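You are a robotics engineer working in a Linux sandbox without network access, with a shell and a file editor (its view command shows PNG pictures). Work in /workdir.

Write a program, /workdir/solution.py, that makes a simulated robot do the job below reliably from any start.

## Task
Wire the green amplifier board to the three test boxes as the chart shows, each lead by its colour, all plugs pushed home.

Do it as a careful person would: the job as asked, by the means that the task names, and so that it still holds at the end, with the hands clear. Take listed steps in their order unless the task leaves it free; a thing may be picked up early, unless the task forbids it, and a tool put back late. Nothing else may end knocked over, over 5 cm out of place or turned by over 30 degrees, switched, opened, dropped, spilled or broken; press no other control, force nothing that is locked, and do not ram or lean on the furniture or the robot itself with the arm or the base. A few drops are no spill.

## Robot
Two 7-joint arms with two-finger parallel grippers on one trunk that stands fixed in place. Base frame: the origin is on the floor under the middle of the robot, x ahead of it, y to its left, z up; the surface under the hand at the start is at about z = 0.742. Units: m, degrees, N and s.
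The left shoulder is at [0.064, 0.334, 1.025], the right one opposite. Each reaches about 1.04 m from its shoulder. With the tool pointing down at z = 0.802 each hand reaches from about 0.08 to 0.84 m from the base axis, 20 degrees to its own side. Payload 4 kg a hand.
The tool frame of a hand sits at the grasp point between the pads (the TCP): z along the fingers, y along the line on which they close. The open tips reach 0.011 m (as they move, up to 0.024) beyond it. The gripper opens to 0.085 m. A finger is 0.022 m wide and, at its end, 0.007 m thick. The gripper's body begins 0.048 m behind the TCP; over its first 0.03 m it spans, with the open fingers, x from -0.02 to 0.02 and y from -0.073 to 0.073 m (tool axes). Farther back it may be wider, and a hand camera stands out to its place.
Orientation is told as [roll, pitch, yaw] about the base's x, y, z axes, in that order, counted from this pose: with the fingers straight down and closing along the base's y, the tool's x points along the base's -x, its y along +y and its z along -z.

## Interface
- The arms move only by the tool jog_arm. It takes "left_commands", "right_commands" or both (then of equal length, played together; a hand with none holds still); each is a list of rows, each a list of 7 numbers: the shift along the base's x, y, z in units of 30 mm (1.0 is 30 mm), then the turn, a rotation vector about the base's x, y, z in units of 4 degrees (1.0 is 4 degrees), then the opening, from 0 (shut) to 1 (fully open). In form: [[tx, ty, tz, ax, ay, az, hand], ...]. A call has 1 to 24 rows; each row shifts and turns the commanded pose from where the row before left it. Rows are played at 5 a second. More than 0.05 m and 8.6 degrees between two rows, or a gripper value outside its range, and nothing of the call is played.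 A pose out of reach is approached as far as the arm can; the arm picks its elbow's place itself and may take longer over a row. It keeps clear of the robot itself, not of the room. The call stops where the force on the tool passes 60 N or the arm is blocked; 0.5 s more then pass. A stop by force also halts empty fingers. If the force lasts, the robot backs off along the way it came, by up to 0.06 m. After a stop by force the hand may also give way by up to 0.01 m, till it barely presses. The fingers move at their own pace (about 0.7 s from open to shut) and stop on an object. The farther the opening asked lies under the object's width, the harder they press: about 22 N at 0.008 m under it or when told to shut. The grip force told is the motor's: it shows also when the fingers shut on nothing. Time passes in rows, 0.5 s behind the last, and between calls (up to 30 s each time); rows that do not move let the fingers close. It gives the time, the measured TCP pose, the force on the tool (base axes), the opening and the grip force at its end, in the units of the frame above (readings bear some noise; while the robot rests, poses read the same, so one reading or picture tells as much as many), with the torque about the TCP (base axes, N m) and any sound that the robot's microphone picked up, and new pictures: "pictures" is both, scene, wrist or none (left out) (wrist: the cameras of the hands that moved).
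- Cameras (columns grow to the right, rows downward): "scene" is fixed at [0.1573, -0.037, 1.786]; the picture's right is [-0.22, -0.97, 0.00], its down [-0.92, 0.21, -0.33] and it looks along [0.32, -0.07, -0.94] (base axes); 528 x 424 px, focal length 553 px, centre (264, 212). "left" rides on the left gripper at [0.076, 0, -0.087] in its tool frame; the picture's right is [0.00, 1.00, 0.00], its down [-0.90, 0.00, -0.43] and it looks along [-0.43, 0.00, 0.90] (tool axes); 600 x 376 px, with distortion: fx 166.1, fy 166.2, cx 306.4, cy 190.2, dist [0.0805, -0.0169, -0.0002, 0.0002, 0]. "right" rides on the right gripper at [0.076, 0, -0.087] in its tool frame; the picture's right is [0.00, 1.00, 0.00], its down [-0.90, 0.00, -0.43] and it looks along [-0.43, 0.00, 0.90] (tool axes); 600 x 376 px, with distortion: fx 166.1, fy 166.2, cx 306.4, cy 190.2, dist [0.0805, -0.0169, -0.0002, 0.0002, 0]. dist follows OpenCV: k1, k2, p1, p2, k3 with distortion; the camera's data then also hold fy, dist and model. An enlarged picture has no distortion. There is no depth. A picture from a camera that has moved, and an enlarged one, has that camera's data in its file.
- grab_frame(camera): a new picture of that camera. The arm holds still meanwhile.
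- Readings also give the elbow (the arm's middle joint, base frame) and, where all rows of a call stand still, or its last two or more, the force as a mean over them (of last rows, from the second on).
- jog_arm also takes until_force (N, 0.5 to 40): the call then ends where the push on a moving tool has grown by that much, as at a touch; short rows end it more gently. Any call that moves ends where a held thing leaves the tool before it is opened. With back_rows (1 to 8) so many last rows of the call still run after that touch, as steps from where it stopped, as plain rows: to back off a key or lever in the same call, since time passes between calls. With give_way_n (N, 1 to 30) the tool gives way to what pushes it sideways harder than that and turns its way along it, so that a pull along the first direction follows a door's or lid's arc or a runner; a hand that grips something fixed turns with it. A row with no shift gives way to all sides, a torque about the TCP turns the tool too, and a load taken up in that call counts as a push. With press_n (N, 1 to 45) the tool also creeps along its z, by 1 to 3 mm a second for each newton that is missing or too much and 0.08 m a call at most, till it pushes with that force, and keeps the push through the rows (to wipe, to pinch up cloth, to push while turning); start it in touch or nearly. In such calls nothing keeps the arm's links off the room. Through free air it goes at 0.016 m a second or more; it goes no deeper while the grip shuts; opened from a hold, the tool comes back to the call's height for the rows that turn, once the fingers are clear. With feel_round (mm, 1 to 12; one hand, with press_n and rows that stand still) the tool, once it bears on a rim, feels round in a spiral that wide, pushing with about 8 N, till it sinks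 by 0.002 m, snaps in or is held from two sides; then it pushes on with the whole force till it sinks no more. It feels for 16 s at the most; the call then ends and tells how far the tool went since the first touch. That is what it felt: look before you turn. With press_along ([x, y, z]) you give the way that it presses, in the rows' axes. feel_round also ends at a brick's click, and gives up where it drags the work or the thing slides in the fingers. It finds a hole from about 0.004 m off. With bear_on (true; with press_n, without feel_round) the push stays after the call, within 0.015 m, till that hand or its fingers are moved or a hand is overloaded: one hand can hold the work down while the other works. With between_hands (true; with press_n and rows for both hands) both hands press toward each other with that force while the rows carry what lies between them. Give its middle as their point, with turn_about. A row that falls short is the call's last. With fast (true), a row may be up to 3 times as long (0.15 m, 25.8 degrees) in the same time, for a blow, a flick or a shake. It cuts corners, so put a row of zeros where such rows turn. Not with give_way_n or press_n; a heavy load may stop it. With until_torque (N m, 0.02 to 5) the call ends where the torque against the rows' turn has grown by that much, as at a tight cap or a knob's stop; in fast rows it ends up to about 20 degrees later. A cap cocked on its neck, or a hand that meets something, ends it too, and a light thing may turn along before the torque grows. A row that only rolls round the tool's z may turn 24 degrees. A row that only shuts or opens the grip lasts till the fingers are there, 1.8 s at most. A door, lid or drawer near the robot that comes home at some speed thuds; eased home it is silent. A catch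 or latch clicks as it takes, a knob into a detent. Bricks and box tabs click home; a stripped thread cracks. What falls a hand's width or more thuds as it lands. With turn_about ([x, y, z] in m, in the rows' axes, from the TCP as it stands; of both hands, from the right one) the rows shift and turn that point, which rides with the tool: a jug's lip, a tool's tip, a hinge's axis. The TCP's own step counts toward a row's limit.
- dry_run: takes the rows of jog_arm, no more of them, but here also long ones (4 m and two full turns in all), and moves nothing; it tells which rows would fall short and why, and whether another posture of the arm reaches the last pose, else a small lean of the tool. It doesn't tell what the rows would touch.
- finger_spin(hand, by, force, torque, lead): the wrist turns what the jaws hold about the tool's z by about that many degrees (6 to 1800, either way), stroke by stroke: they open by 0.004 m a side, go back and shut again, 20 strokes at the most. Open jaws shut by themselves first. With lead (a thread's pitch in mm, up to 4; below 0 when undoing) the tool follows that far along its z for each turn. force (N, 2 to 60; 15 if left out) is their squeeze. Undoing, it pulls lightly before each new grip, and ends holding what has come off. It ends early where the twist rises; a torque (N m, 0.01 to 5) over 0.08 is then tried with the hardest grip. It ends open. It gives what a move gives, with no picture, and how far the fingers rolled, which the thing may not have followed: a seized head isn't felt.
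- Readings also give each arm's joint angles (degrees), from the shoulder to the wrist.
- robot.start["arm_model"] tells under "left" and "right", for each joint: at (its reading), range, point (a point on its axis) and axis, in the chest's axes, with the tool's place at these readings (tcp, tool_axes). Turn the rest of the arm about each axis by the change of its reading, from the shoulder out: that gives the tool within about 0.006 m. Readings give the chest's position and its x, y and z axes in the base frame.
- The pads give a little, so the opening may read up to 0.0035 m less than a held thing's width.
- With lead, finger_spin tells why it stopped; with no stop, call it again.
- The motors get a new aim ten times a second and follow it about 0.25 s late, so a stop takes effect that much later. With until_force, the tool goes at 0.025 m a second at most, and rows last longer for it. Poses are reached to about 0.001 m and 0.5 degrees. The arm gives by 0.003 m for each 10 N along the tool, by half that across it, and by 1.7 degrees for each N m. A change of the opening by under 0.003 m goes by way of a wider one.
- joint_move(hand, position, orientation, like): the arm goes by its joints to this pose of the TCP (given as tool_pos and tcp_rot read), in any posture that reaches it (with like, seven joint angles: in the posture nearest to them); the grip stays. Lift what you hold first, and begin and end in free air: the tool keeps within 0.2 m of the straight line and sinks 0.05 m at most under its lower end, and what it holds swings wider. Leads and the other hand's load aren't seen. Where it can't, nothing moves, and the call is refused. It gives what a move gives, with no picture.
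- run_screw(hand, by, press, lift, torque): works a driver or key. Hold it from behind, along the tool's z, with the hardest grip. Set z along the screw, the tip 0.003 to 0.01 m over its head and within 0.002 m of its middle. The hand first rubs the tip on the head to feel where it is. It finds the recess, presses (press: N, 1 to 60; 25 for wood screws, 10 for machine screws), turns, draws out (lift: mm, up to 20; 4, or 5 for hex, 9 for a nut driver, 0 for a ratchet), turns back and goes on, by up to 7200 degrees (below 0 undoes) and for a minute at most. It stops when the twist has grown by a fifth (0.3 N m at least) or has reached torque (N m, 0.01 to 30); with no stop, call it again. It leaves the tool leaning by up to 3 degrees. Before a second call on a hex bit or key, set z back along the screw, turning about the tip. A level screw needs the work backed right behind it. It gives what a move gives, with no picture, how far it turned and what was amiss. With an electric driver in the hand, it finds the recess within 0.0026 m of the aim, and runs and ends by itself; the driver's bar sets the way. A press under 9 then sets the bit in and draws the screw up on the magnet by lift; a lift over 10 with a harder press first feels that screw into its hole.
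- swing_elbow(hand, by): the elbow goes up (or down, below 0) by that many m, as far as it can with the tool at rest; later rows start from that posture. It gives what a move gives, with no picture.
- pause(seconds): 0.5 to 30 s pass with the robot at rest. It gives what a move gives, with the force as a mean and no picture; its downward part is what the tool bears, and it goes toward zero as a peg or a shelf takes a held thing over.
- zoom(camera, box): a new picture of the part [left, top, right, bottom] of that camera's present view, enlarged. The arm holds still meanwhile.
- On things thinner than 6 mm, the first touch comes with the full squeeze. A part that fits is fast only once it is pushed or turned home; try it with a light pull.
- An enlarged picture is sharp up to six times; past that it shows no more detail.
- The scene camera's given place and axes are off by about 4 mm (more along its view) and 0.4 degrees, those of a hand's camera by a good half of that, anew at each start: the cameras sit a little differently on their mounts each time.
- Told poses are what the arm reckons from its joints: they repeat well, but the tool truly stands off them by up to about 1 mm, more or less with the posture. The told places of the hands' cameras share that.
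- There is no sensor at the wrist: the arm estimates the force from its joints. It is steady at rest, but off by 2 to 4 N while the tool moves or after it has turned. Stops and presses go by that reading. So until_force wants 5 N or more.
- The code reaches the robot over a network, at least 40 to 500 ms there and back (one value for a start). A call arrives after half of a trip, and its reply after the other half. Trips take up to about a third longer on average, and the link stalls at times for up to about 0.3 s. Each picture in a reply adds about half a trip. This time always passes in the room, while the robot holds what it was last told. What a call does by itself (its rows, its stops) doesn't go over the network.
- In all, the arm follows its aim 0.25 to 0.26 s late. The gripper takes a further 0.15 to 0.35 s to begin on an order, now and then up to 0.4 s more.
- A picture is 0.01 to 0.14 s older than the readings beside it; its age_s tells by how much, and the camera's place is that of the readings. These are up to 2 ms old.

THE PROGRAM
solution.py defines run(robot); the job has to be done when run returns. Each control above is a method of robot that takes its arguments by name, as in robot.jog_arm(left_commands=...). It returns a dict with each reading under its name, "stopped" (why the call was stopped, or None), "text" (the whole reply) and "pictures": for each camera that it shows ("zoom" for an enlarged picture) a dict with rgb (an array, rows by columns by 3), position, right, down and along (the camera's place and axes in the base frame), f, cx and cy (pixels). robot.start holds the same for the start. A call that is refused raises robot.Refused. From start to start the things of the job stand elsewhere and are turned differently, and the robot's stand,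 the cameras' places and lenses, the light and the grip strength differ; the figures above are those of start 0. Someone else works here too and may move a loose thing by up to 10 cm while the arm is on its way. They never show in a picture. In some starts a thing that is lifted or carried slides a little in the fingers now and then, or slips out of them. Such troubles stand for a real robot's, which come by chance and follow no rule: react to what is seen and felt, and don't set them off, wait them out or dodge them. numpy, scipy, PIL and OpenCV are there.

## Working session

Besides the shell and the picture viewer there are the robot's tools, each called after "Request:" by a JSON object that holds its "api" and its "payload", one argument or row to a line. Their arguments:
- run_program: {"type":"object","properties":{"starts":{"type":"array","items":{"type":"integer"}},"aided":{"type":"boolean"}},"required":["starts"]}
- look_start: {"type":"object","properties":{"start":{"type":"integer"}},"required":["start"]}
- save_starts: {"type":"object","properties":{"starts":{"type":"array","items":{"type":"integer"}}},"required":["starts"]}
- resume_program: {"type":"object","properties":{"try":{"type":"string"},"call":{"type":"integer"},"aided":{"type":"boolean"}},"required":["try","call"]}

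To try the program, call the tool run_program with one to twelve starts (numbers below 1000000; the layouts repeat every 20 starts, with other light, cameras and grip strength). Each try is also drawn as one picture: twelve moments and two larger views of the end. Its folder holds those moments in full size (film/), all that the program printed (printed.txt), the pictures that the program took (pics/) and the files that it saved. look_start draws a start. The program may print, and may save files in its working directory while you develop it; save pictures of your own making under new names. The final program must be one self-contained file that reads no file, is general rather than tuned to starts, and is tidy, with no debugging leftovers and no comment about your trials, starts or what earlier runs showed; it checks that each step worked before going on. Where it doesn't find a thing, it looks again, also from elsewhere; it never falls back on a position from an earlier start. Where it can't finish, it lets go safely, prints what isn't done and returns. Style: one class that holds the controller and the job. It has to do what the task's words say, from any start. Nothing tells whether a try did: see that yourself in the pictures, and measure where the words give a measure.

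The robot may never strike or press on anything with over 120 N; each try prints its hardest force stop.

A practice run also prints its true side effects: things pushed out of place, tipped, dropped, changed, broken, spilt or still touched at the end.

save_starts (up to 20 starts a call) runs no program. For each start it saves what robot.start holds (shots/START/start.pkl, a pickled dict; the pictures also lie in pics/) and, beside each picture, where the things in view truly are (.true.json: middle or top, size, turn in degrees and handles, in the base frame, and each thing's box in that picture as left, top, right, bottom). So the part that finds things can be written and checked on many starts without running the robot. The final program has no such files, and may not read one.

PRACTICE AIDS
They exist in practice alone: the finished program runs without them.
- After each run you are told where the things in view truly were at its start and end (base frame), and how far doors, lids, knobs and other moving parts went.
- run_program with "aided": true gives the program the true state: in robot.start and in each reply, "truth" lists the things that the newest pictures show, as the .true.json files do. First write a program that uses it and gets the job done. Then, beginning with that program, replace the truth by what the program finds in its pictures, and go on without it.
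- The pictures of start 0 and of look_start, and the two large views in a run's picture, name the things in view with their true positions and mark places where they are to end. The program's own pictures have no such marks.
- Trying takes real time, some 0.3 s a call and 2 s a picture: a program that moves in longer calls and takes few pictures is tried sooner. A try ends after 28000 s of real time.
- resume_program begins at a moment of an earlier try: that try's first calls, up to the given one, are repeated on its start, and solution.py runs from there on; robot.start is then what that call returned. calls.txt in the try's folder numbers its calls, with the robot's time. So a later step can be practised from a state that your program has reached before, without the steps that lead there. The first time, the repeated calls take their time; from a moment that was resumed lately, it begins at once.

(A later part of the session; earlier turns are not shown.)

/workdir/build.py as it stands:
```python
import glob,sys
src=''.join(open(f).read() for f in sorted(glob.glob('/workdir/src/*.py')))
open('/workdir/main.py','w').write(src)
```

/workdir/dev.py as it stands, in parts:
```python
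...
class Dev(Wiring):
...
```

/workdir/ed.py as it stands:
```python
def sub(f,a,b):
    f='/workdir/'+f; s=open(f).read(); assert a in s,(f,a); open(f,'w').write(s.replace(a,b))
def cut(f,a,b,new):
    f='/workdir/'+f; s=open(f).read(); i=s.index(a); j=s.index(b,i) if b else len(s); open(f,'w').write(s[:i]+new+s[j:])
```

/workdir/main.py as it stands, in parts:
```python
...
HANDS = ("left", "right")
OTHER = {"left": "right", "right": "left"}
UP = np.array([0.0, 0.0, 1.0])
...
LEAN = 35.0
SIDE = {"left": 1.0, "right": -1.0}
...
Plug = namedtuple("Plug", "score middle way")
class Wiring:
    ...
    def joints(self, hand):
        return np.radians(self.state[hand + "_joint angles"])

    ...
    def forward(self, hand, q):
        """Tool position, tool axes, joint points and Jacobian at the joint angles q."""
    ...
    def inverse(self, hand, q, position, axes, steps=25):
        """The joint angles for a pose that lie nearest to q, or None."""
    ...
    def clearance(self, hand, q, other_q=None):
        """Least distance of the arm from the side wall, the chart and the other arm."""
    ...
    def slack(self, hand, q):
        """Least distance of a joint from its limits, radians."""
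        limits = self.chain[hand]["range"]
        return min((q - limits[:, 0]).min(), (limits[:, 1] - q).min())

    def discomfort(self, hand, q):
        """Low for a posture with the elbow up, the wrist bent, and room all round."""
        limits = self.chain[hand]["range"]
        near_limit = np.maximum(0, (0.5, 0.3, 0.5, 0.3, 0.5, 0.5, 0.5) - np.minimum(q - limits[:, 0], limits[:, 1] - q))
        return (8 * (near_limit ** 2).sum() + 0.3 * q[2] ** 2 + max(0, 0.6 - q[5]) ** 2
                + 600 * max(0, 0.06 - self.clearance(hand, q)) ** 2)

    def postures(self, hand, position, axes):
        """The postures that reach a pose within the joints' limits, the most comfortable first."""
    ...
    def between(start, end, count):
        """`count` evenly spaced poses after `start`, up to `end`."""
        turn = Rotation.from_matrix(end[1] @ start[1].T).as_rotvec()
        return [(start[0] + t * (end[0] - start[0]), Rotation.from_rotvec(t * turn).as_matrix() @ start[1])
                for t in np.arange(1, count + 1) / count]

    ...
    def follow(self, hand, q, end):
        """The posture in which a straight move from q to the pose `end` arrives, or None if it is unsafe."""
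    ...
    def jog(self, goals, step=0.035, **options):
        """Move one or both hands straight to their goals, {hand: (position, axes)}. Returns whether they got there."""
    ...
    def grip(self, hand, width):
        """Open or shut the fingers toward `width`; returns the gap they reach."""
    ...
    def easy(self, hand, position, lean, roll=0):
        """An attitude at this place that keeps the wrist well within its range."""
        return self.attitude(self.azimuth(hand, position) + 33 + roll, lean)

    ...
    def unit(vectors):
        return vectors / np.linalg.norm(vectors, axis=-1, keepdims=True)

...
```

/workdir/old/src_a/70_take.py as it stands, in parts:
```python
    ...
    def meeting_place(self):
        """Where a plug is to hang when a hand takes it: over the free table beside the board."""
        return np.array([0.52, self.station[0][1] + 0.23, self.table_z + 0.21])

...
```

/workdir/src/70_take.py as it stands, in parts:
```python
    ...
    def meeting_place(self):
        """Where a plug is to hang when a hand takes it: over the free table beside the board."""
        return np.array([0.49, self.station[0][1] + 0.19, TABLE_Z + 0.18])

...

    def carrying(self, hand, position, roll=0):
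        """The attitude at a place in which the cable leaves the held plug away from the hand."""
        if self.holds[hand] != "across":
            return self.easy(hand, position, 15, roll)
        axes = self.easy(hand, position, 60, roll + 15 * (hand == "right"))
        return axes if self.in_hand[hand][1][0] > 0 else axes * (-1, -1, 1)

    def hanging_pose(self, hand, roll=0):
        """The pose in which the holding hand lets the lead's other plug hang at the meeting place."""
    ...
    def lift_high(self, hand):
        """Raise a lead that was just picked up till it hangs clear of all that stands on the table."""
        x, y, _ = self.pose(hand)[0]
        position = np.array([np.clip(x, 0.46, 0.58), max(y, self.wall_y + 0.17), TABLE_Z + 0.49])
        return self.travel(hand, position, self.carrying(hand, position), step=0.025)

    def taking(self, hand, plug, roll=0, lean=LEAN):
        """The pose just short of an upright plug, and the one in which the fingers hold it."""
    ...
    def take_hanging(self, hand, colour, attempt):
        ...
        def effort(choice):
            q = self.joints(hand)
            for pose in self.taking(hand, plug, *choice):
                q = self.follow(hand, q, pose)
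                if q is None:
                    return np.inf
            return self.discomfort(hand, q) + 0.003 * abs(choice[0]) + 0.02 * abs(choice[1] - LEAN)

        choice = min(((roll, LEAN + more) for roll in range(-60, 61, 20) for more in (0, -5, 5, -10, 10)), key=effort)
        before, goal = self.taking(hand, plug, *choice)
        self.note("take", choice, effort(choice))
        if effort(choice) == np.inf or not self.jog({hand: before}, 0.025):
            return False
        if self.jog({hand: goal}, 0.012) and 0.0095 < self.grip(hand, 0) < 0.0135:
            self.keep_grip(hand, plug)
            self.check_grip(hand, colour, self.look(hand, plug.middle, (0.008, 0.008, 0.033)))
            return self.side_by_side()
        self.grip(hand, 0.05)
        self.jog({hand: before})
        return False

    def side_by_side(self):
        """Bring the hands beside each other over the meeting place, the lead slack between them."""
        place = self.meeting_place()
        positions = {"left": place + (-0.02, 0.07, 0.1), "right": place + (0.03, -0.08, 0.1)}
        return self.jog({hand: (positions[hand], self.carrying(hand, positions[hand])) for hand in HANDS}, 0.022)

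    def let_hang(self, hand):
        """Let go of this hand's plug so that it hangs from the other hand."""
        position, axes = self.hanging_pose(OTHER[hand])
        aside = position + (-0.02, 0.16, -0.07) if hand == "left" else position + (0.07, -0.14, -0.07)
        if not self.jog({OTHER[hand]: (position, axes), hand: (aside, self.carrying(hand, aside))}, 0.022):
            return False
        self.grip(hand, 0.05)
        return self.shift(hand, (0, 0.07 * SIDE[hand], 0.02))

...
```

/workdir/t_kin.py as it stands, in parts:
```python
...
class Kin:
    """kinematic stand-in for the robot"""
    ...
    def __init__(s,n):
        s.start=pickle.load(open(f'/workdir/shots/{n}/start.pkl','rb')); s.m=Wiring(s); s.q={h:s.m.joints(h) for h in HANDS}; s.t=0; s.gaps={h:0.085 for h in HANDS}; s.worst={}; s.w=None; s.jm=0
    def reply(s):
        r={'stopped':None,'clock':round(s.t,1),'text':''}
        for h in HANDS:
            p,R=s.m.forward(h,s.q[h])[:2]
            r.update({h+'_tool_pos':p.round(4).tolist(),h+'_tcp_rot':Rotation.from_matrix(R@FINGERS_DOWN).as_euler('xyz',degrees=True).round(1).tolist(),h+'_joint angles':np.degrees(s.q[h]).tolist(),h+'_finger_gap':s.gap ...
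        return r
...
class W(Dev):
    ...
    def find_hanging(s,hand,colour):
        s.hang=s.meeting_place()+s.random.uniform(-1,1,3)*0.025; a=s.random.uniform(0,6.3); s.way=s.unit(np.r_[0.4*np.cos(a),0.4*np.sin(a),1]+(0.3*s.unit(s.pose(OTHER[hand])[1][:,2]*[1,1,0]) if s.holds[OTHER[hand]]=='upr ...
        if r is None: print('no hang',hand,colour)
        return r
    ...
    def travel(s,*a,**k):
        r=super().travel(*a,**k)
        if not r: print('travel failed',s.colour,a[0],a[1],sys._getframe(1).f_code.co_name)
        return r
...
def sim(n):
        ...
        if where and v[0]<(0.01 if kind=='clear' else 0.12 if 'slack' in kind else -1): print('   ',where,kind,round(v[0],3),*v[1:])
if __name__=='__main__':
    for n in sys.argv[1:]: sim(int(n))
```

```bash
cd /workdir && export OMP_NUM_THREADS=1 && cat > /tmp/e1.py <<'EOF'
import sys; sys.path.insert(0,'/workdir')
from ed import *
sub('src/70_take.py','''self.carrying(hand, position), step=0.025)

    def taking''','''self.carrying(hand, position, -45 * (hand == "right")), step=0.025)

    def taking''')
EOF
python3 /tmp/e1.py && python3 build.py && cat > t_des.py <<'EOF'
from t_kin import *
def setup(by,holder,grip,sign=1):
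    k=Kin(0); w=W(k); k.w=w; w.B=np.array([0.55,by]); w.station=(np.r_[w.B,0.777],np.eye(3)); w.wall_y=by-0.4
    w.holds[holder]=grip
    w.in_hand[holder]=(np.array([0,0,0.02]),np.array([sign,0,0.])) if grip=='across' else (np.array([0.005,0,0.019]),np.array([-np.sin(np.radians(35)),0,-np.cos(np.radians(35))]))
    return k,w
def put(k,w,hand,pose):
    qs=w.postures(hand,*pose)
    if not qs: return False
    k.q[hand]=qs[0]; w.state.update(k.reply()); return True
if __name__=='__main__':
  for by in(-0.07,-0.17):
    for holder in HANDS:
      for grip in('across','upright'):
        for hroll in (0,25,-15):
          k,w=setup(by,holder,grip); hand=OTHER[holder]
          pos=np.array([0.46, 0.38, 1.1] if hand == "left" else [0.44, w.wall_y + 0.16, 1.17]); put(k,w,hand,(pos,w.easy(hand,pos,15)))
          if not put(k,w,holder,w.hanging_pose(holder,hroll)): print(by,holder,grip,hroll,'unreachable'); continue
          out=[]
          for a in np.radians(range(0,360,45)):
            way=w.unit(np.r_[0.5*np.cos(a),0.5*np.sin(a),1]); plug=Plug(1,w.meeting_place(),way)
            goal,axes=w.taking(hand,plug._replace(way=UP))[1]
            put(k,w,hand,(goal-0.06*np.cross(axes[:,1],UP)-0.01*SIDE[hand]*axes[:,1]+0.05*UP,axes))
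            def eff(ch):
                q=w.joints(hand)
                for pose in w.taking(hand,plug,*ch):
                    q=w.follow(hand,q,pose)
                    if q is None: return np.inf,-1
                return w.discomfort(hand,q)+0.003*abs(ch[0])+0.02*abs(ch[1]-LEAN),w.clearance(hand,q)
            ch=min(((r,LEAN+m) for r in range(-60,61,20) for m in(0,-5,5,-10,10)),key=eff); e=eff(ch)
            out.append(f'{e[1]*1000:4.0f}({ch[0]:3d},{ch[1]-LEAN:3.0f})')
          print(by,holder[0],grip[:2],f'{hroll:3d}',f'{w.discomfort(holder,w.joints(holder)):.2f}',*out)
EOF
python3 t_des.py
```

```text
-0.07 l ac   0 0.00   80(  0,  0)   68(  0, 10)   15( 20, 10)   25(-40, 10)   70(-20,  0)   80(  0,  0)   80(  0,  0)   80(  0,  0)
-0.07 l ac  25 0.00   80(  0,  0)   51(  0, 10) -1000(-60,  0)    6(-60,  5)   51(  0, 10)   80(  0,  0)   80(  0,  0)   80(  0,  0)
-0.07 l ac -15 0.00   80(  0,  0)   57(  0,  5)   25( 20, 10)   55(-40, 10)   75(-20,  0)   80(  0,  0)   80(  0,  0)   80(  0,  0)
-0.07 l up   0 0.00   80(  0,  0)   52(  0,  5)   20( 20, 10)   23(-40, 10)   65(-20,  5)   80(  0,  0)   80(  0,  0)   80(  0,  0)
-0.07 l up  25 0.05   80(  0,  0)   46(  0, 10) -1000(-60,  0)   26(-60, 10)   55(-20,  5)   80(  0,  0)   80(  0,  0)   80(  0,  0)
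-0.07 l up -15 0.17   80(  0,  0)   48(  0,  0)   36( 20, 10)   44(-60,  5)   54(-20,  0)   80(  0,  0)   80(  0,  0)   80(  0,  0)
-0.07 r ac   0 0.00 -1000(-60,  0)   22(  0, 10)   78(  0,  0)  119( 20,  0)  167( 20,  0)  164(  0,  0)   87(  0,  0)   55( 40, 10)
-0.07 r ac  25 0.24    6( 60, 10)   37(  0, 10)   85(  0,  0)  132( 20,  0)  180( 20,  0)  173(  0,  0)   99(  0,  0)   51( 40,  0)
-0.07 r ac -15 0.00 -1000(-60,  0)   11(  0, 10)   68(  0,  0)  114( 20,  0)  150( 20,  0)  150(  0,  0)   69(  0,  0)   31( 60, 10)
-0.07 r up   0 0.13 -1000(-60,  0)   11(  0, 10)   56(  0,  0)   83( 20,  0)  118( 20,  0)  115(  0,  0)   51(  0,  0)   46( 40, 10)
-0.07 r up  25 1.14   21(-20, 10)   35(  0, 10)   75(  0,  0)   98( 20,  0)  125( 20,  0)  122(  0,  0)   68(  0,  0)   52( 40,  5)
-0.07 r up -15 0.27 -1000(-60,  0)  122(-60, 10)   59(  0,  5)   75( 20,  0)  114( 20,  0)  109(  0,  0)   69( 20,  0)   26( 60, 10)
-0.17 l ac   0 0.00  100(  0,  0)   54( 20,  5)    6( 20, 10)   46(-40, 10)   71(  0,  5)  148(  0,  0)  179(  0,  0)  170(  0,  0)
-0.17 l ac  25 0.00   86(  0,  0)   59( 20, 10) -1000(-60,  0)   17(-60,  5)   48(  0,  5)  119(  0,  0)  159(  0,  0)  144(  0,  0)
-0.17 l ac -15 0.00  111(  0,  0)   66( 20,  5)   17( 20, 10)   48(-40,  5)   54(  0,  0)  154(  0,  0)  179(  0,  0)  175(  0,  0)
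-0.17 l up   0 0.00  102(  0,  0)   64( 20,  5)   23( 20, 10)   39(-40, 10)   61(-20,  0)  112(  0,  0)  133(  0,  0)  131(  0,  0)
-0.17 l up  25 0.13   81(  0,  0)   56( 20, 10) -1000(-60,  0)   15(-40, 10)   77(-40,  0)  101(  0,  0)  126(  0,  0)  124(  0,  0)
-0.17 l up -15 0.12  107(  0,  0)   60( 20,  0)   38( 20, 10)   46(-40, 10)   68(  0,  5)  117(  0,  0)  137(  0,  0)  134(  0,  0)
-0.17 r ac   0 0.00   14(-20, 10)   43(  0, 10)   63( 20,  5)  168(  0,  0)  184(  0,  0)  155(  0,  0)   62(  0,  0)   40( 40, 10)
-0.17 r ac  25 0.13   13(-20, 10)   55(  0, 10)   61( 20,  0)  170(  0,  0)  185(  0,  0)  164(  0,  0)   75(  0,  0)   56( 40,  5)
-0.17 r ac -15 0.00 -1000(-60,  0)   91(-20, 10)   55( 20,  5)  162(  0,  0)  174(  0,  0)  142(  0,  0)   60( 20,  0)   27( 60, 10)
-0.17 r up   0 0.00   12(-20, 10)   78(-20, 10)   60(  0, -5)  120(  0,  0)  126(  0,  0)  108(  0,  0)   68( 20,  0)   44( 60, 10)
-0.17 r up  25 0.23   30(-20, 10)   52(  0, 10)   47( 20,  0)  127(  0,  0)  133(  0,  0)  118(  0,  0)   77( 20,  0)   57( 40, 10)
-0.17 r up -15 0.19 -1000(-60,  0)   68(-20, 10)   62(  0,  0)  115(  0,  0)  122(  0,  0)  102(  0,  0)   51( 20,  0)   20( 60, 10)
```

```bash
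cd /workdir && export OMP_NUM_THREADS=1 && cat > /tmp/e1.py <<'EOF'
import sys; sys.path.insert(0,'/workdir')
from ed import *
cut('src/70_take.py','    def side_by_side','    def let_hang','''    def side_by_side(self, lower):
        """Bring the hands beside each other over the meeting place, the lead slack between them."""
        offsets = {"left": np.array([-0.03, 0.08, 0.1]), "right": np.array([0.04, -0.08, 0.1])}
        offsets[lower][2] = 0.04
        return self.jog({hand: (self.meeting_place() + offsets[hand], self.pose(hand)[1]) for hand in HANDS}, 0.022)

''')
sub('src/70_take.py','return self.side_by_side()','return self.side_by_side(hand)')
sub('src/90_job.py','self.side_by_side()','self.side_by_side("right")')
sub('src/70_take.py','''            return self.discomfort(hand, q) + 0.003 * abs(choice[0]) + 0.02 * abs(choice[1] - LEAN)
''','''            roll, off = abs(choice[0]), abs(choice[1] - LEAN)
            return self.discomfort(hand, q) + 0.003 * roll + 0.02 * off + (off > 12)
''')
sub('src/70_take.py','for more in (0, -5, 5, -10, 10))','for more in (0, -5, 5, -10, 10, 18, 25))')
sub('t_kin.py',"0.4*np.cos(a),0.4*np.sin(a)","0.5*np.cos(a),0.5*np.sin(a)")
sub('t_kin.py',"w=W(k); k.w=w;","w=W(k); k.w=w; w.random=np.random.default_rng(n+int(os.environ.get('SEED',0)));")
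EOF
python3 /tmp/e1.py && python3 build.py && (python3 t_kin.py 0 2 14 1 8 9 12 > /tmp/k1.txt 2>&1 &) ; python3 t_kin.py 3 5 7 13 17 18 19 > /tmp/k2.txt 2>&1; sleep 10; cat /tmp/k1.txt /tmp/k2.txt | grep -v survey | cut -c1-200 | head -150
```

```text
   take (-40, 45.0) 1.0950199283265356 [0.44 0.05 0.89] {'left': None, 'right': 'across'}
All six leads are plugged in.
== 0 [ 0.45 -0.17] t 796 joint moves 15 last white {'left': None, 'right': None} cpu 8
    lift_high/pick clear 0.007 white [2, 13, 30, 85, -4, 82, -119]
    side_by_side/take_hanging slack left 0.037 yellow [79, 22, 30, 143, 128, 40, 2]
    bring_tip/aim slack left 0.098 green [56, 16, 11, 139, 135, 30, 1]
   take (0, 60.0) 1.507828772694377 [ 0.4  -0.03  0.92] {'left': None, 'right': 'upright'}
All six leads are plugged in.
== 2 [ 0.45 -0.07] t 795 joint moves 12 last white {'left': None, 'right': None} cpu 9
    side_by_side/take_hanging slack left 0.043 red [-39, 13, -57, 124, 5, 22, 173]
    let_hang slack left 0.064 blue [59, 4, 9, 141, 98, 47, 40]
    bring_tip/aim slack left 0.114 black [56, 13, 10, 138, 98, 36, 40]
   take (-60, 45.0) 1.5468387056286994 [-0.14  0.25  0.96] {'left': 'upright', 'right': None}
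   take (0, 60.0) 1.5640893348465887 [-0.25  0.37  0.89] {'left': 'across', 'right': None}
All six leads are plugged in.
== 14 [ 0.648 -0.072] t 788 joint moves 12 last white {'left': None, 'right': None} cpu 10
    take_lying/pick clear 0.01 white [3, 41, 13, 75, -9, 66, -64]
    side_by_side/take_hanging clear -0.0 red [59, 35, 12, 98, 43, 72, 69]
    side_by_side/take_hanging slack left 0.039 blue [70, 6, 22, 143, 102, 45, 36]
    let_hang slack left 0.058 black [69, 4, 21, 142, 99, 45, 40]
   take (0, 60.0) 1.5439490846052393 [ 0.43 -0.14  0.89] {'left': None, 'right': 'across'}
   take (20, 60.0) 1.5884547488942524 [ 0.44 -0.05  0.89] {'left': None, 'right': 'across'}
   take (20, 45.0) 1.4901682213936587 [-0.08  0.44  0.89] {'left': 'askew', 'right': None}
   take (0, 60.0) 1.5205126810232432 [-0.03  0.45  0.89] {'left': 'across', 'right': None}
travel failed white right [ 0.5698 -0.35    1.232 ] lift_high
   FAIL STEP white pick False {'left': None, 'right': 'across'}
All six leads are plugged in.
== 1 [ 0.6  -0.12] t 854 joint moves 15 last white {'left': None, 'right': None} cpu 13
    side_by_side/take_hanging slack left -0.033 white [-10, 11, -32, 122, -4, 22, 177]
    let_hang slack left 0.078 white [-6, 9, -30, 118, -1, 28, 171]
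    bring_tip/aim slack left 0.054 red [61, 18, 16, 142, 126, 38, 12]
   take (0, 35.0) 1.3967585988206472 [0.46 0.36 0.81] {'left': None, 'right': 'upright'}
   take (-20, 45.0) 1.1939989224030858 [0.33 0.3  0.89] {'left': None, 'right': 'across'}
All six leads are plugged in.
== 8 [ 0.45 -0.17] t 779 joint moves 8 last white {'left': None, 'right': None} cpu 10
    side_by_side/take_hanging slack left -0.043 white [0, 11, -28, 125, -8, 11, 177]
    let_hang slack left 0.087 white [9, 9, -20, 121, -4, 18, 170]
   take (-20, 45.0) 1.061437892788714 [0.39 0.21 0.89] {'left': None, 'right': 'across'}
All six leads are plugged in.
== 9 [ 0.548 -0.068] t 789 joint moves 14 last white {'left': None, 'right': None} cpu 13
    side_by_side/take_hanging slack left -0.16 white [-9, 8, -23, 123, -10, 25, 184]
    let_hang slack left -0.024 white [-5, 6, -21, 120, -5, 31, 176]
All six leads are plugged in.
== 12 [ 0.546 -0.17 ] t 786 joint moves 14 last white {'left': None, 'right': None} cpu 13
   take (-20, 45.0) 1.730310280714524 [0.49 0.14 0.86] {'left': None, 'right': 'upright'}
   take (0, 60.0) 1.753568104012617 [0.09 0.4  0.91] {'left': 'upright', 'right': None}
   take (20, 45.0) 1.010757247621811 [0.09 0.44 0.89] {'left': 'across', 'right': None}
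   take (20, 60.0) 1.6636566197802933 [ 0.29 -0.15  0.94] {'left': None, 'right': 'upright'}
All six leads are plugged in.
== 3 [ 0.6  -0.17] t 817 joint moves 13 last white {'left': None, 'right': None} cpu 9
    side_by_side/take_hanging slack left 0.0 black [12, 15, -17, 111, -4, 33, 175]
    bring_tip/aim slack left 0.076 black [15, 16, -15, 111, -1, 31, 171]
   take (20, 53.0) 1.5756526905584962 [0.04 0.45 0.89] {'left': 'across', 'right': None}
   take (0, 60.0) 1.5451061190624706 [0.41 0.18 0.89] {'left': None, 'right': 'across'}
   take (-20, 60.0) 1.9755134792114293 [0.47 0.25 0.85] {'left': None, 'right': 'upright'}
   take (20, 45.0) 1.0769625192810346 [0.04 0.45 0.89] {'left': 'across', 'right': None}
   take (20, 53.0) 1.438975459077458 [ 0.41 -0.17  0.89] {'left': None, 'right': 'across'}
All six leads are plugged in.
== 5 [ 0.55 -0.07] t 878 joint moves 13 last white {'left': None, 'right': None} cpu 10
    take_hanging clear -0.01 red [-31, 25, -39, 96, -51, 61, -76]
    find_hanging/find_hanging clear -0.002 red [-24, 29, -37, 90, -44, 61, -80]
    side_by_side/take_hanging clear 0.003 black [58, 35, 8, 100, 46, 75, 62]
    side_by_side/take_hanging slack left 0.046 green [53, 6, 4, 142, 101, 47, -143]
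    let_hang clear -0.01 red [-31, 25, -39, 96, -51, 61, -76]
    let_hang slack left 0.066 green [53, 4, 4, 141, 98, 47, -140]
   take (-20, 60.0) 1.680891863044149 [ 0.45 -0.02  0.89] {'left': None, 'right': 'across'}
   take (-20, 45.0) 1.3650082568845707 [0.47 0.04 0.88] {'left': None, 'right': 'upright'}
   take (0, 60.0) 1.501669727446147 [0.01 0.45 0.89] {'left': 'across', 'right': None}
travel failed white right [0.4903 0.0272 1.2372] take_hanging
   FAIL STEP white take False {'left': None, 'right': 'across'}
travel failed white right [0.4872 0.0267 1.2372] take_hanging
   FAIL STEP white take False {'left': None, 'right': 'across'}
travel failed white right [0.55  0.07  1.142] lay_down
   FAIL STEP white take False {'left': None, 'right': None}
travel failed white right [0.4903 0.0272 1.2372] take_hanging
   FAIL STEP white take False {'left': None, 'right': 'across'}
travel failed white right [0.4872 0.0267 1.2372] take_hanging
   FAIL STEP white take False {'left': None, 'right': 'across'}
travel failed white right [0.55  0.07  1.142] lay_down
   FAIL STEP white take False {'left': None, 'right': None}
travel failed white right [0.4903 0.0272 1.2372] take_hanging
   FAIL STEP white take False {'left': None, 'right': 'across'}
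travel failed white right [0.55  0.07  1.142] lay_down
Not done: the white lead
== 7 [ 0.55 -0.17] t 805 joint moves 10 last white {'left': None, 'right': None} cpu 12
    side_by_side/take_hanging slack left 0.049 yellow [13, 15, -18, 112, 1, 33, 172]
   take (-20, 60.0) 1.8902649671155336 [0.47 0.15 0.87] {'left': None, 'right': 'upright'}
All six leads are plugged in.
== 13 [ 0.55 -0.08] t 801 joint moves 10 last white {'left': None, 'right': None} cpu 11
    take_lying/pick clear 0.007 white [-3, 33, 6, 90, -5, 63, -62]
    side_by_side/take_hanging slack left 0.045 black [74, 6, 25, 142, 102, 44, 36]
    let_hang slack left 0.064 black [74, 5, 25, 141, 99, 45, 39]
   take (0, 45.0) 1.5787081013089983 [0.45 0.34 0.83] {'left': None, 'right': 'upright'}
   take (-20, 60.0) 1.8956033817492117 [0.47 0.23 0.85] {'left': None, 'right': 'upright'}
   take (-20, 60.0) 1.8647090393608567 [0.43 0.03 0.9 ] {'left': None, 'right': 'upright'}
All six leads are plugged in.
== 17 [ 0.596 -0.072] t 844 joint moves 19 last white {'left': None, 'right': None} cpu 10
    take_lying/pick clear 0.01 white [4, 35, 13, 87, -9, 60, -63]
    side_by_side/take_hanging slack left 0.04 green [68, 6, 20, 143, 102, 45, -144]
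    let_hang slack left 0.06 green [69, 4, 20, 142, 98, 46, -140]
   take (-20, 45.0) 1.251064078641511 [0.39 0.22 0.89] {'left': None, 'right': 'across'}
   take (0, 60.0) 3.297980816491528 [0.46 0.31 0.83] {'left': None, 'right': 'upright'}
   take (0, 60.0) 1.502320903289406 [0.45 0.02 0.89] {'left': None, 'right': 'across'}
   take (0, 60.0) 1.6905059291203368 [ 0.39 -0.04  0.92] {'left': None, 'right': 'upright'}
All six leads are plugged in.
== 18 [ 0.656 -0.066] t 849 joint moves 14 last white {'left': None, 'right': None} cpu 9
    take_hanging clear 0.006 black [36, 14, 6, 115, 30, 28, 112]
    side_by_side/take_hanging slack left -0.186 red [-5, 7, -19, 123, -12, 25, 186]
    let_hang slack left -0.037 red [-1, 6, -17, 120, -7, 30, 177]
   take (-20, 45.0) 1.423198984839141 [0.42 0.17 0.89] {'left': None, 'right': 'across'}
   take (20, 45.0) 1.4194460883862512 [ 0.39 -0.21  0.89] {'left': None, 'right': 'across'}
All six leads are plugged in.
== 19 [ 0.596 -0.068] t 781 joint moves 12 last white {'left': None, 'right': None} cpu 9
    pick clear 0.008 white [-13, 46, -11, 92, 11, 43, -8]
    take_lying/pick clear 0.005 white [-7, 35, -2, 87, 2, 58, -42]
    side_by_side/take_hanging clear -0.002 yellow [32, 26, -17, 101, 44, 63, 86]
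    side_by_side/take_hanging slack left -0.086 red [6, 8, -9, 121, -8, 29, 180]
    let_hang slack left 0.035 red [9, 6, -8, 118, -4, 34, 173]
```

```bash
cd /workdir && export OMP_NUM_THREADS=1 && grep -n "def side_by_side" -A6 src/70_take.py && cat > /tmp/e1.py <<'EOF'
import sys; sys.path.insert(0,'/workdir')
from ed import *
cut('src/70_take.py','    def side_by_side','    def let_hang','''    def side_by_side(self, lower):
        """Bring the hands beside each other over the meeting place, the lead slack between them."""
        offsets = {"left": np.array([-0.02, 0.08, 0.0]), "right": np.array([0.04, -0.08, 0.0])}
        upper = OTHER[lower]
        low, high = self.meeting_place() + offsets[lower] + 0.04 * UP, self.meeting_place() + offsets[upper] + 0.1 * UP
        return self.jog({lower: (low, self.easy(lower, low, LEAN)), upper: (high, self.carrying(upper, high))}, 0.022)

''')
sub('src/70_take.py','np.array([0.49, self','np.array([0.52, self')
EOF
python3 /tmp/e1.py && python3 build.py && (python3 t_kin.py 0 2 14 1 8 9 12 > /tmp/k1.txt 2>&1 &) ; python3 t_kin.py 3 5 7 13 17 18 19 > /tmp/k2.txt 2>&1; sleep 12; cat /tmp/k1.txt /tmp/k2.txt | grep -v "survey\|   take (\|All six" | cut -c1-170 | head -100
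```

```text
124:    def side_by_side(self, lower):
125-        """Bring the hands beside each other over the meeting place, the lead slack between them."""
126-        offsets = {"left": np.array([-0.03, 0.08, 0.1]), "right": np.array([0.04, -0.08, 0.1])}
127-        offsets[lower][2] = 0.04
128-        return self.jog({hand: (self.meeting_place() + offsets[hand], self.pose(hand)[1]) for hand in HANDS}, 0.022)
129-
130-    def let_hang(self, hand):
travel failed white right [0.5205 0.0272 1.2372] take_hanging
   FAIL STEP white take False {'left': None, 'right': 'across'}
travel failed white right [0.5174 0.0268 1.2372] take_hanging
   FAIL STEP white take False {'left': None, 'right': 'across'}
travel failed white right [0.58  0.07  1.142] lay_down
   FAIL STEP white take False {'left': None, 'right': None}
== 0 [ 0.45 -0.17] t 827 joint moves 12 last white {'left': None, 'right': None} cpu 10
    lift_high/pick clear 0.008 white [-7, 12, 20, 85, -6, 83, -118]
== 2 [ 0.45 -0.07] t 795 joint moves 13 last white {'left': None, 'right': None} cpu 11
== 14 [ 0.648 -0.072] t 794 joint moves 14 last white {'left': None, 'right': None} cpu 13
    take_lying/pick clear 0.01 white [3, 41, 13, 75, -9, 66, -64]
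    take_hanging slack left 0.079 black [80, 32, 36, 140, 130, 35, -13]
== 1 [ 0.6  -0.12] t 858 joint moves 16 last white {'left': None, 'right': None} cpu 13
    take_lying/pick clear 0.006 white [-12, 36, -2, 84, 2, 60, -34]
== 8 [ 0.45 -0.17] t 823 joint moves 9 last white {'left': None, 'right': None} cpu 13
== 9 [ 0.548 -0.068] t 787 joint moves 15 last white {'left': None, 'right': None} cpu 14
== 12 [ 0.546 -0.17 ] t 777 joint moves 12 last white {'left': None, 'right': None} cpu 11
== 3 [ 0.6  -0.17] t 816 joint moves 11 last white {'left': None, 'right': None} cpu 11
== 5 [ 0.55 -0.07] t 882 joint moves 15 last white {'left': None, 'right': None} cpu 12
    take_hanging clear -0.021 red [-31, 28, -41, 92, -48, 59, -80]
    take_hanging slack left 0.117 green [34, 14, 0, 138, 137, 16, -3]
    find_hanging/find_hanging clear -0.008 red [-24, 32, -38, 86, -41, 60, -84]
    side_by_side/take_hanging clear 0.01 black [52, 31, 6, 102, 50, 63, 70]
    let_hang clear -0.021 red [-31, 28, -41, 92, -48, 59, -80]
travel failed white right [0.5205 0.0272 1.2372] take_hanging
   FAIL STEP white take False {'left': None, 'right': 'across'}
travel failed white right [0.5174 0.0268 1.2372] take_hanging
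   FAIL STEP white take False {'left': None, 'right': 'across'}
travel failed white right [0.58  0.07  1.142] lay_down
   FAIL STEP white take False {'left': None, 'right': None}
travel failed white right [0.5205 0.0272 1.2372] take_hanging
   FAIL STEP white take False {'left': None, 'right': 'across'}
travel failed white right [0.5174 0.0268 1.2372] take_hanging
   FAIL STEP white take False {'left': None, 'right': 'across'}
travel failed white right [0.58  0.07  1.142] lay_down
   FAIL STEP white take False {'left': None, 'right': None}
travel failed white right [0.5205 0.0272 1.2372] take_hanging
   FAIL STEP white take False {'left': None, 'right': 'across'}
travel failed white right [0.58  0.07  1.142] lay_down
Not done: the white lead
== 7 [ 0.55 -0.17] t 802 joint moves 9 last white {'left': None, 'right': None} cpu 14
    take_hanging slack left 0.1 black [79, 29, 28, 139, 140, 36, 10]
== 13 [ 0.55 -0.08] t 815 joint moves 15 last white {'left': None, 'right': None} cpu 10
    take_hanging slack left 0.103 blue [78, 27, 32, 139, 128, 35, -7]
== 17 [ 0.596 -0.072] t 828 joint moves 14 last white {'left': None, 'right': None} cpu 10
    take_lying/pick clear 0.01 white [5, 35, 14, 87, -9, 60, -63]
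== 18 [ 0.656 -0.066] t 860 joint moves 11 last white {'left': None, 'right': None} cpu 11
    take_hanging clear 0.01 white [-22, 25, -27, 92, -55, 64, -76]
    let_hang clear 0.01 white [-22, 25, -27, 92, -55, 64, -76]
== 19 [ 0.596 -0.068] t 851 joint moves 14 last white {'left': None, 'right': None} cpu 10
    take_lying/pick clear 0.005 white [-2, 35, 5, 87, -3, 59, -38]
```

```bash
cd /workdir && export OMP_NUM_THREADS=1 && cat > /tmp/d1.py <<'EOF'
import sys; sys.path.insert(0,'/workdir')
import t_kin
from t_kin import *
orig=W.travel
def tr(s,hand,pos,axes,**k):
    q0=s.joints(hand); r=Dev.travel(s,hand,pos,axes,**k)
    if not r and s.colour=='white':
        print('from',np.degrees(q0).round(),s.pose(hand)[0],'clear',s.clearance(hand,q0))
        q=q0; st=s.forward(hand,q)[:2]
        for p,a in s.between(st,(np.array(pos),axes),10):
            q=s.inverse(hand,q,p,a); print('  ',np.degrees(q).round(),round(s.clearance(hand,q),3),round(s.slack(hand,q),2))
        for q in s.postures(hand,np.array(pos),axes)[:3]: print('  goal',np.degrees(q).round(),[round(s.clearance(hand,x),3) for x in np.linspace(q0,q,8)],[round(s.forward(hand,x)[0][2],2) for x in np.linspace(q0,q,8)])
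        print(np.degrees(s.chain[hand]['range']))
        sys.exit()
    return r
W.travel=tr
sim(7)
EOF
python3 /tmp/d1.py | tail -25
```

```text
   take (20, 53.0) 1.498984319688017 [-0.08  0.44  0.89] {'left': 'across', 'right': None}
   take (0, 60.0) 1.5132684214725298 [0.01 0.45 0.89] {'left': 'across', 'right': None}
from [ 48. -25.  37. 115.  49.  32. -40.] [ 0.5197 -0.4     1.232 ] clear 0.05254221662251368
   [ 56. -27.  40. 115.  45.  31. -33.] 0.023 0.53
   [ 65. -30.  43. 114.  42.  31. -26.] -0.005 0.54
   [ 75. -32.  47. 113.  40.  32. -19.] -0.031 0.56
   [ 85. -35.  51. 111.  38.  33. -13.] -0.053 0.6
   [ 96. -38.  56. 108.  36.  35.  -7.] -0.067 0.64
   [107. -41.  60. 105.  35.  37.  -0.] -0.073 0.7
   [118. -45.  63. 100.  35.  41.   6.] -0.069 0.78
   [129. -49.  66.  94.  34.  46.  12.] -0.052 0.8
   [140. -53.  68.  87.  34.  51.  19.] -0.022 0.62
   [150. -56.  70.  78.  33.  58.  27.] 0.022 0.43
  goal [ 11.  19.  -0.  77. -60.  74.  87.] [np.float64(0.053), np.float64(0.092), np.float64(0.128), np.float64(0.158), np.float64(0.18), np.float64(0.18), np.float64(0.18), np.float64(0.18)] [np.float64(1.23), np.float64(1.22), np.float64(1.2), np.float64(1.18), np.float64(1.17), np.float64(1.17), np.float64(1.19), np.float64(1.24)]
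  goal [ 18.  19.   9.  77. -63.  76.  88.] [np.float64(0.053), np.float64(0.091), np.float64(0.126), np.float64(0.157), np.float64(0.18), np.float64(0.18), np.float64(0.18), np.float64(0.18)] [np.float64(1.23), np.float64(1.22), np.float64(1.2), np.float64(1.18), np.float64(1.17), np.float64(1.17), np.float64(1.19), np.float64(1.24)]
  goal [  5.  19. -10.  76. -57.  71.  85.] [np.float64(0.053), np.float64(0.094), np.float64(0.131), np.float64(0.16), np.float64(0.18), np.float64(0.18), np.float64(0.18), np.float64(0.18)] [np.float64(1.23), np.float64(1.22), np.float64(1.21), np.float64(1.19), np.float64(1.17), np.float64(1.17), np.float64(1.19), np.float64(1.24)]
[[-175.  175.]
 [-126.  126.]
 [-175.  175.]
 [   2.  145.]
 [-175.  175.]
 [-117.  117.]
 [-175.  175.]]
```

```bash
cd /workdir && export OMP_NUM_THREADS=1 && cat > /tmp/e1.py <<'EOF'
import sys; sys.path.insert(0,'/workdir')
from ed import *
sub('src/70_take.py','def carrying(self, hand, position, roll=0):','def carrying(self, hand, position, roll=0, lean=60):')
sub('src/70_take.py','axes = self.easy(hand, position, 60, roll','axes = self.easy(hand, position, lean, roll')
sub('src/70_take.py','-45 * (hand == "right")), step','-30 * (hand == "right"), 30), step')
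EOF
python3 /tmp/e1.py && python3 build.py && (python3 t_kin.py 0 2 14 1 8 9 12 > /tmp/k1.txt 2>&1 &) ; python3 t_kin.py 3 5 7 13 17 18 19 > /tmp/k2.txt 2>&1; sleep 12; cat /tmp/k1.txt /tmp/k2.txt | grep -v "survey\|   take (\|All six" | cut -c1-170 | head -100
```

```text
== 0 [ 0.45 -0.17] t 823 joint moves 10 last white {'left': None, 'right': None} cpu 14
    press_home/plug_in clear 0.004 green [-36, 46, -51, 125, -75, -7, -51]
    plug_in clear 0.004 green [-36, 46, -51, 125, -75, -7, -51]
== 2 [ 0.45 -0.07] t 782 joint moves 8 last white {'left': None, 'right': None} cpu 10
== 14 [ 0.648 -0.072] t 775 joint moves 8 last white {'left': None, 'right': None} cpu 10
    take_lying/pick clear 0.009 white [6, 42, 17, 75, -12, 66, -62]
    take_hanging clear -0.059 yellow [-39, 33, -55, 92, -39, 54, 93]
    find_hanging/find_hanging clear -0.047 yellow [-36, 31, -53, 92, -40, 52, 87]
    side_by_side/take_hanging clear -0.013 yellow [-18, 46, -52, 92, -37, 35, 97]
    let_hang clear -0.059 yellow [-39, 33, -55, 92, -39, 54, 93]
== 1 [ 0.6  -0.12] t 848 joint moves 12 last white {'left': None, 'right': None} cpu 11
    take_lying/pick clear 0.006 white [-12, 36, -2, 84, 2, 60, -34]
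    lift_high/pick clear 0.009 yellow [-11, 9, 10, 80, -22, 87, -66]
== 8 [ 0.45 -0.17] t 801 joint moves 10 last white {'left': None, 'right': None} cpu 10
    take_hanging clear 0.007 blue [32, 18, -8, 99, 13, 43, 129]
    bring_tip/aim clear 0.009 red [-29, 56, -62, 120, -64, -10, -54]
    bring_tip/aim slack right 0.06 red [-21, 47, -46, 121, 49, -7, -172]
    brush_cables_off/plug_in slack right 0.054 red [-21, 48, -46, 120, 50, -7, -172]
    enter/plug_in slack right 0.057 red [-20, 47, -44, 121, 49, -8, -172]
    press_home/plug_in slack right 0.082 red [-17, 49, -40, 121, 48, -12, -170]
    plug_in slack right 0.051 red [-27, 47, -49, 123, 52, -6, -172]
    rise/park clear 0.0 red [-36, 47, -63, 122, 53, 5, -174]
    rise/park slack right 0.011 red [-36, 47, -63, 122, 53, 5, -174]
    park/plug_in clear -0.021 red [-40, 47, -72, 120, 51, 13, -174]
    park/plug_in slack right 0.014 red [-40, 47, -72, 120, 51, 13, -174]
== 9 [ 0.548 -0.068] t 787 joint moves 13 last white {'left': None, 'right': None} cpu 10
== 12 [ 0.546 -0.17 ] t 769 joint moves 9 last white {'left': None, 'right': None} cpu 10
== 3 [ 0.6  -0.17] t 807 joint moves 7 last white {'left': None, 'right': None} cpu 9
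== 5 [ 0.55 -0.07] t 872 joint moves 12 last white {'left': None, 'right': None} cpu 10
    take_hanging clear -0.009 red [-28, 27, -36, 92, -51, 61, -78]
    take_hanging slack left 0.117 green [34, 14, 0, 138, 137, 16, -3]
    find_hanging/find_hanging clear 0.002 red [-21, 31, -34, 86, -44, 61, -82]
    side_by_side/take_hanging clear 0.01 black [52, 31, 6, 102, 50, 63, 70]
    let_hang clear -0.009 red [-28, 27, -36, 92, -51, 61, -78]
== 7 [ 0.55 -0.17] t 805 joint moves 8 last white {'left': None, 'right': None} cpu 10
    lift_high/pick clear 0.007 white [-10, 21, 14, 71, -7, 85, -122]
== 13 [ 0.55 -0.08] t 802 joint moves 10 last white {'left': None, 'right': None} cpu 12
    take_hanging clear -0.034 red [-37, 30, -48, 92, -44, 56, -83]
    find_hanging/find_hanging clear -0.02 red [-29, 33, -45, 86, -37, 57, -87]
    side_by_side/take_hanging clear 0.003 red [-17, 44, -48, 93, -43, 36, -78]
    let_hang clear -0.034 red [-37, 30, -48, 92, -44, 56, -83]
== 17 [ 0.596 -0.072] t 816 joint moves 10 last white {'left': None, 'right': None} cpu 14
    take_lying/pick clear 0.01 white [3, 35, 11, 87, -7, 60, -65]
    take_hanging clear -0.056 yellow [-38, 32, -54, 92, -40, 54, 94]
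    find_hanging/find_hanging clear -0.044 yellow [-36, 31, -52, 93, -40, 52, 87]
    side_by_side/take_hanging clear -0.012 yellow [-18, 46, -51, 93, -38, 34, 98]
    let_hang clear -0.056 yellow [-38, 32, -54, 92, -40, 54, 94]
== 18 [ 0.656 -0.066] t 852 joint moves 11 last white {'left': None, 'right': None} cpu 11
== 19 [ 0.596 -0.068] t 834 joint moves 10 last white {'left': None, 'right': None} cpu 11
    take_lying/pick clear 0.005 white [2, 35, 12, 87, -8, 59, -35]
    lift_high/pick clear 0.007 yellow [-7, 5, 6, 82, -21, 84, -81]
```

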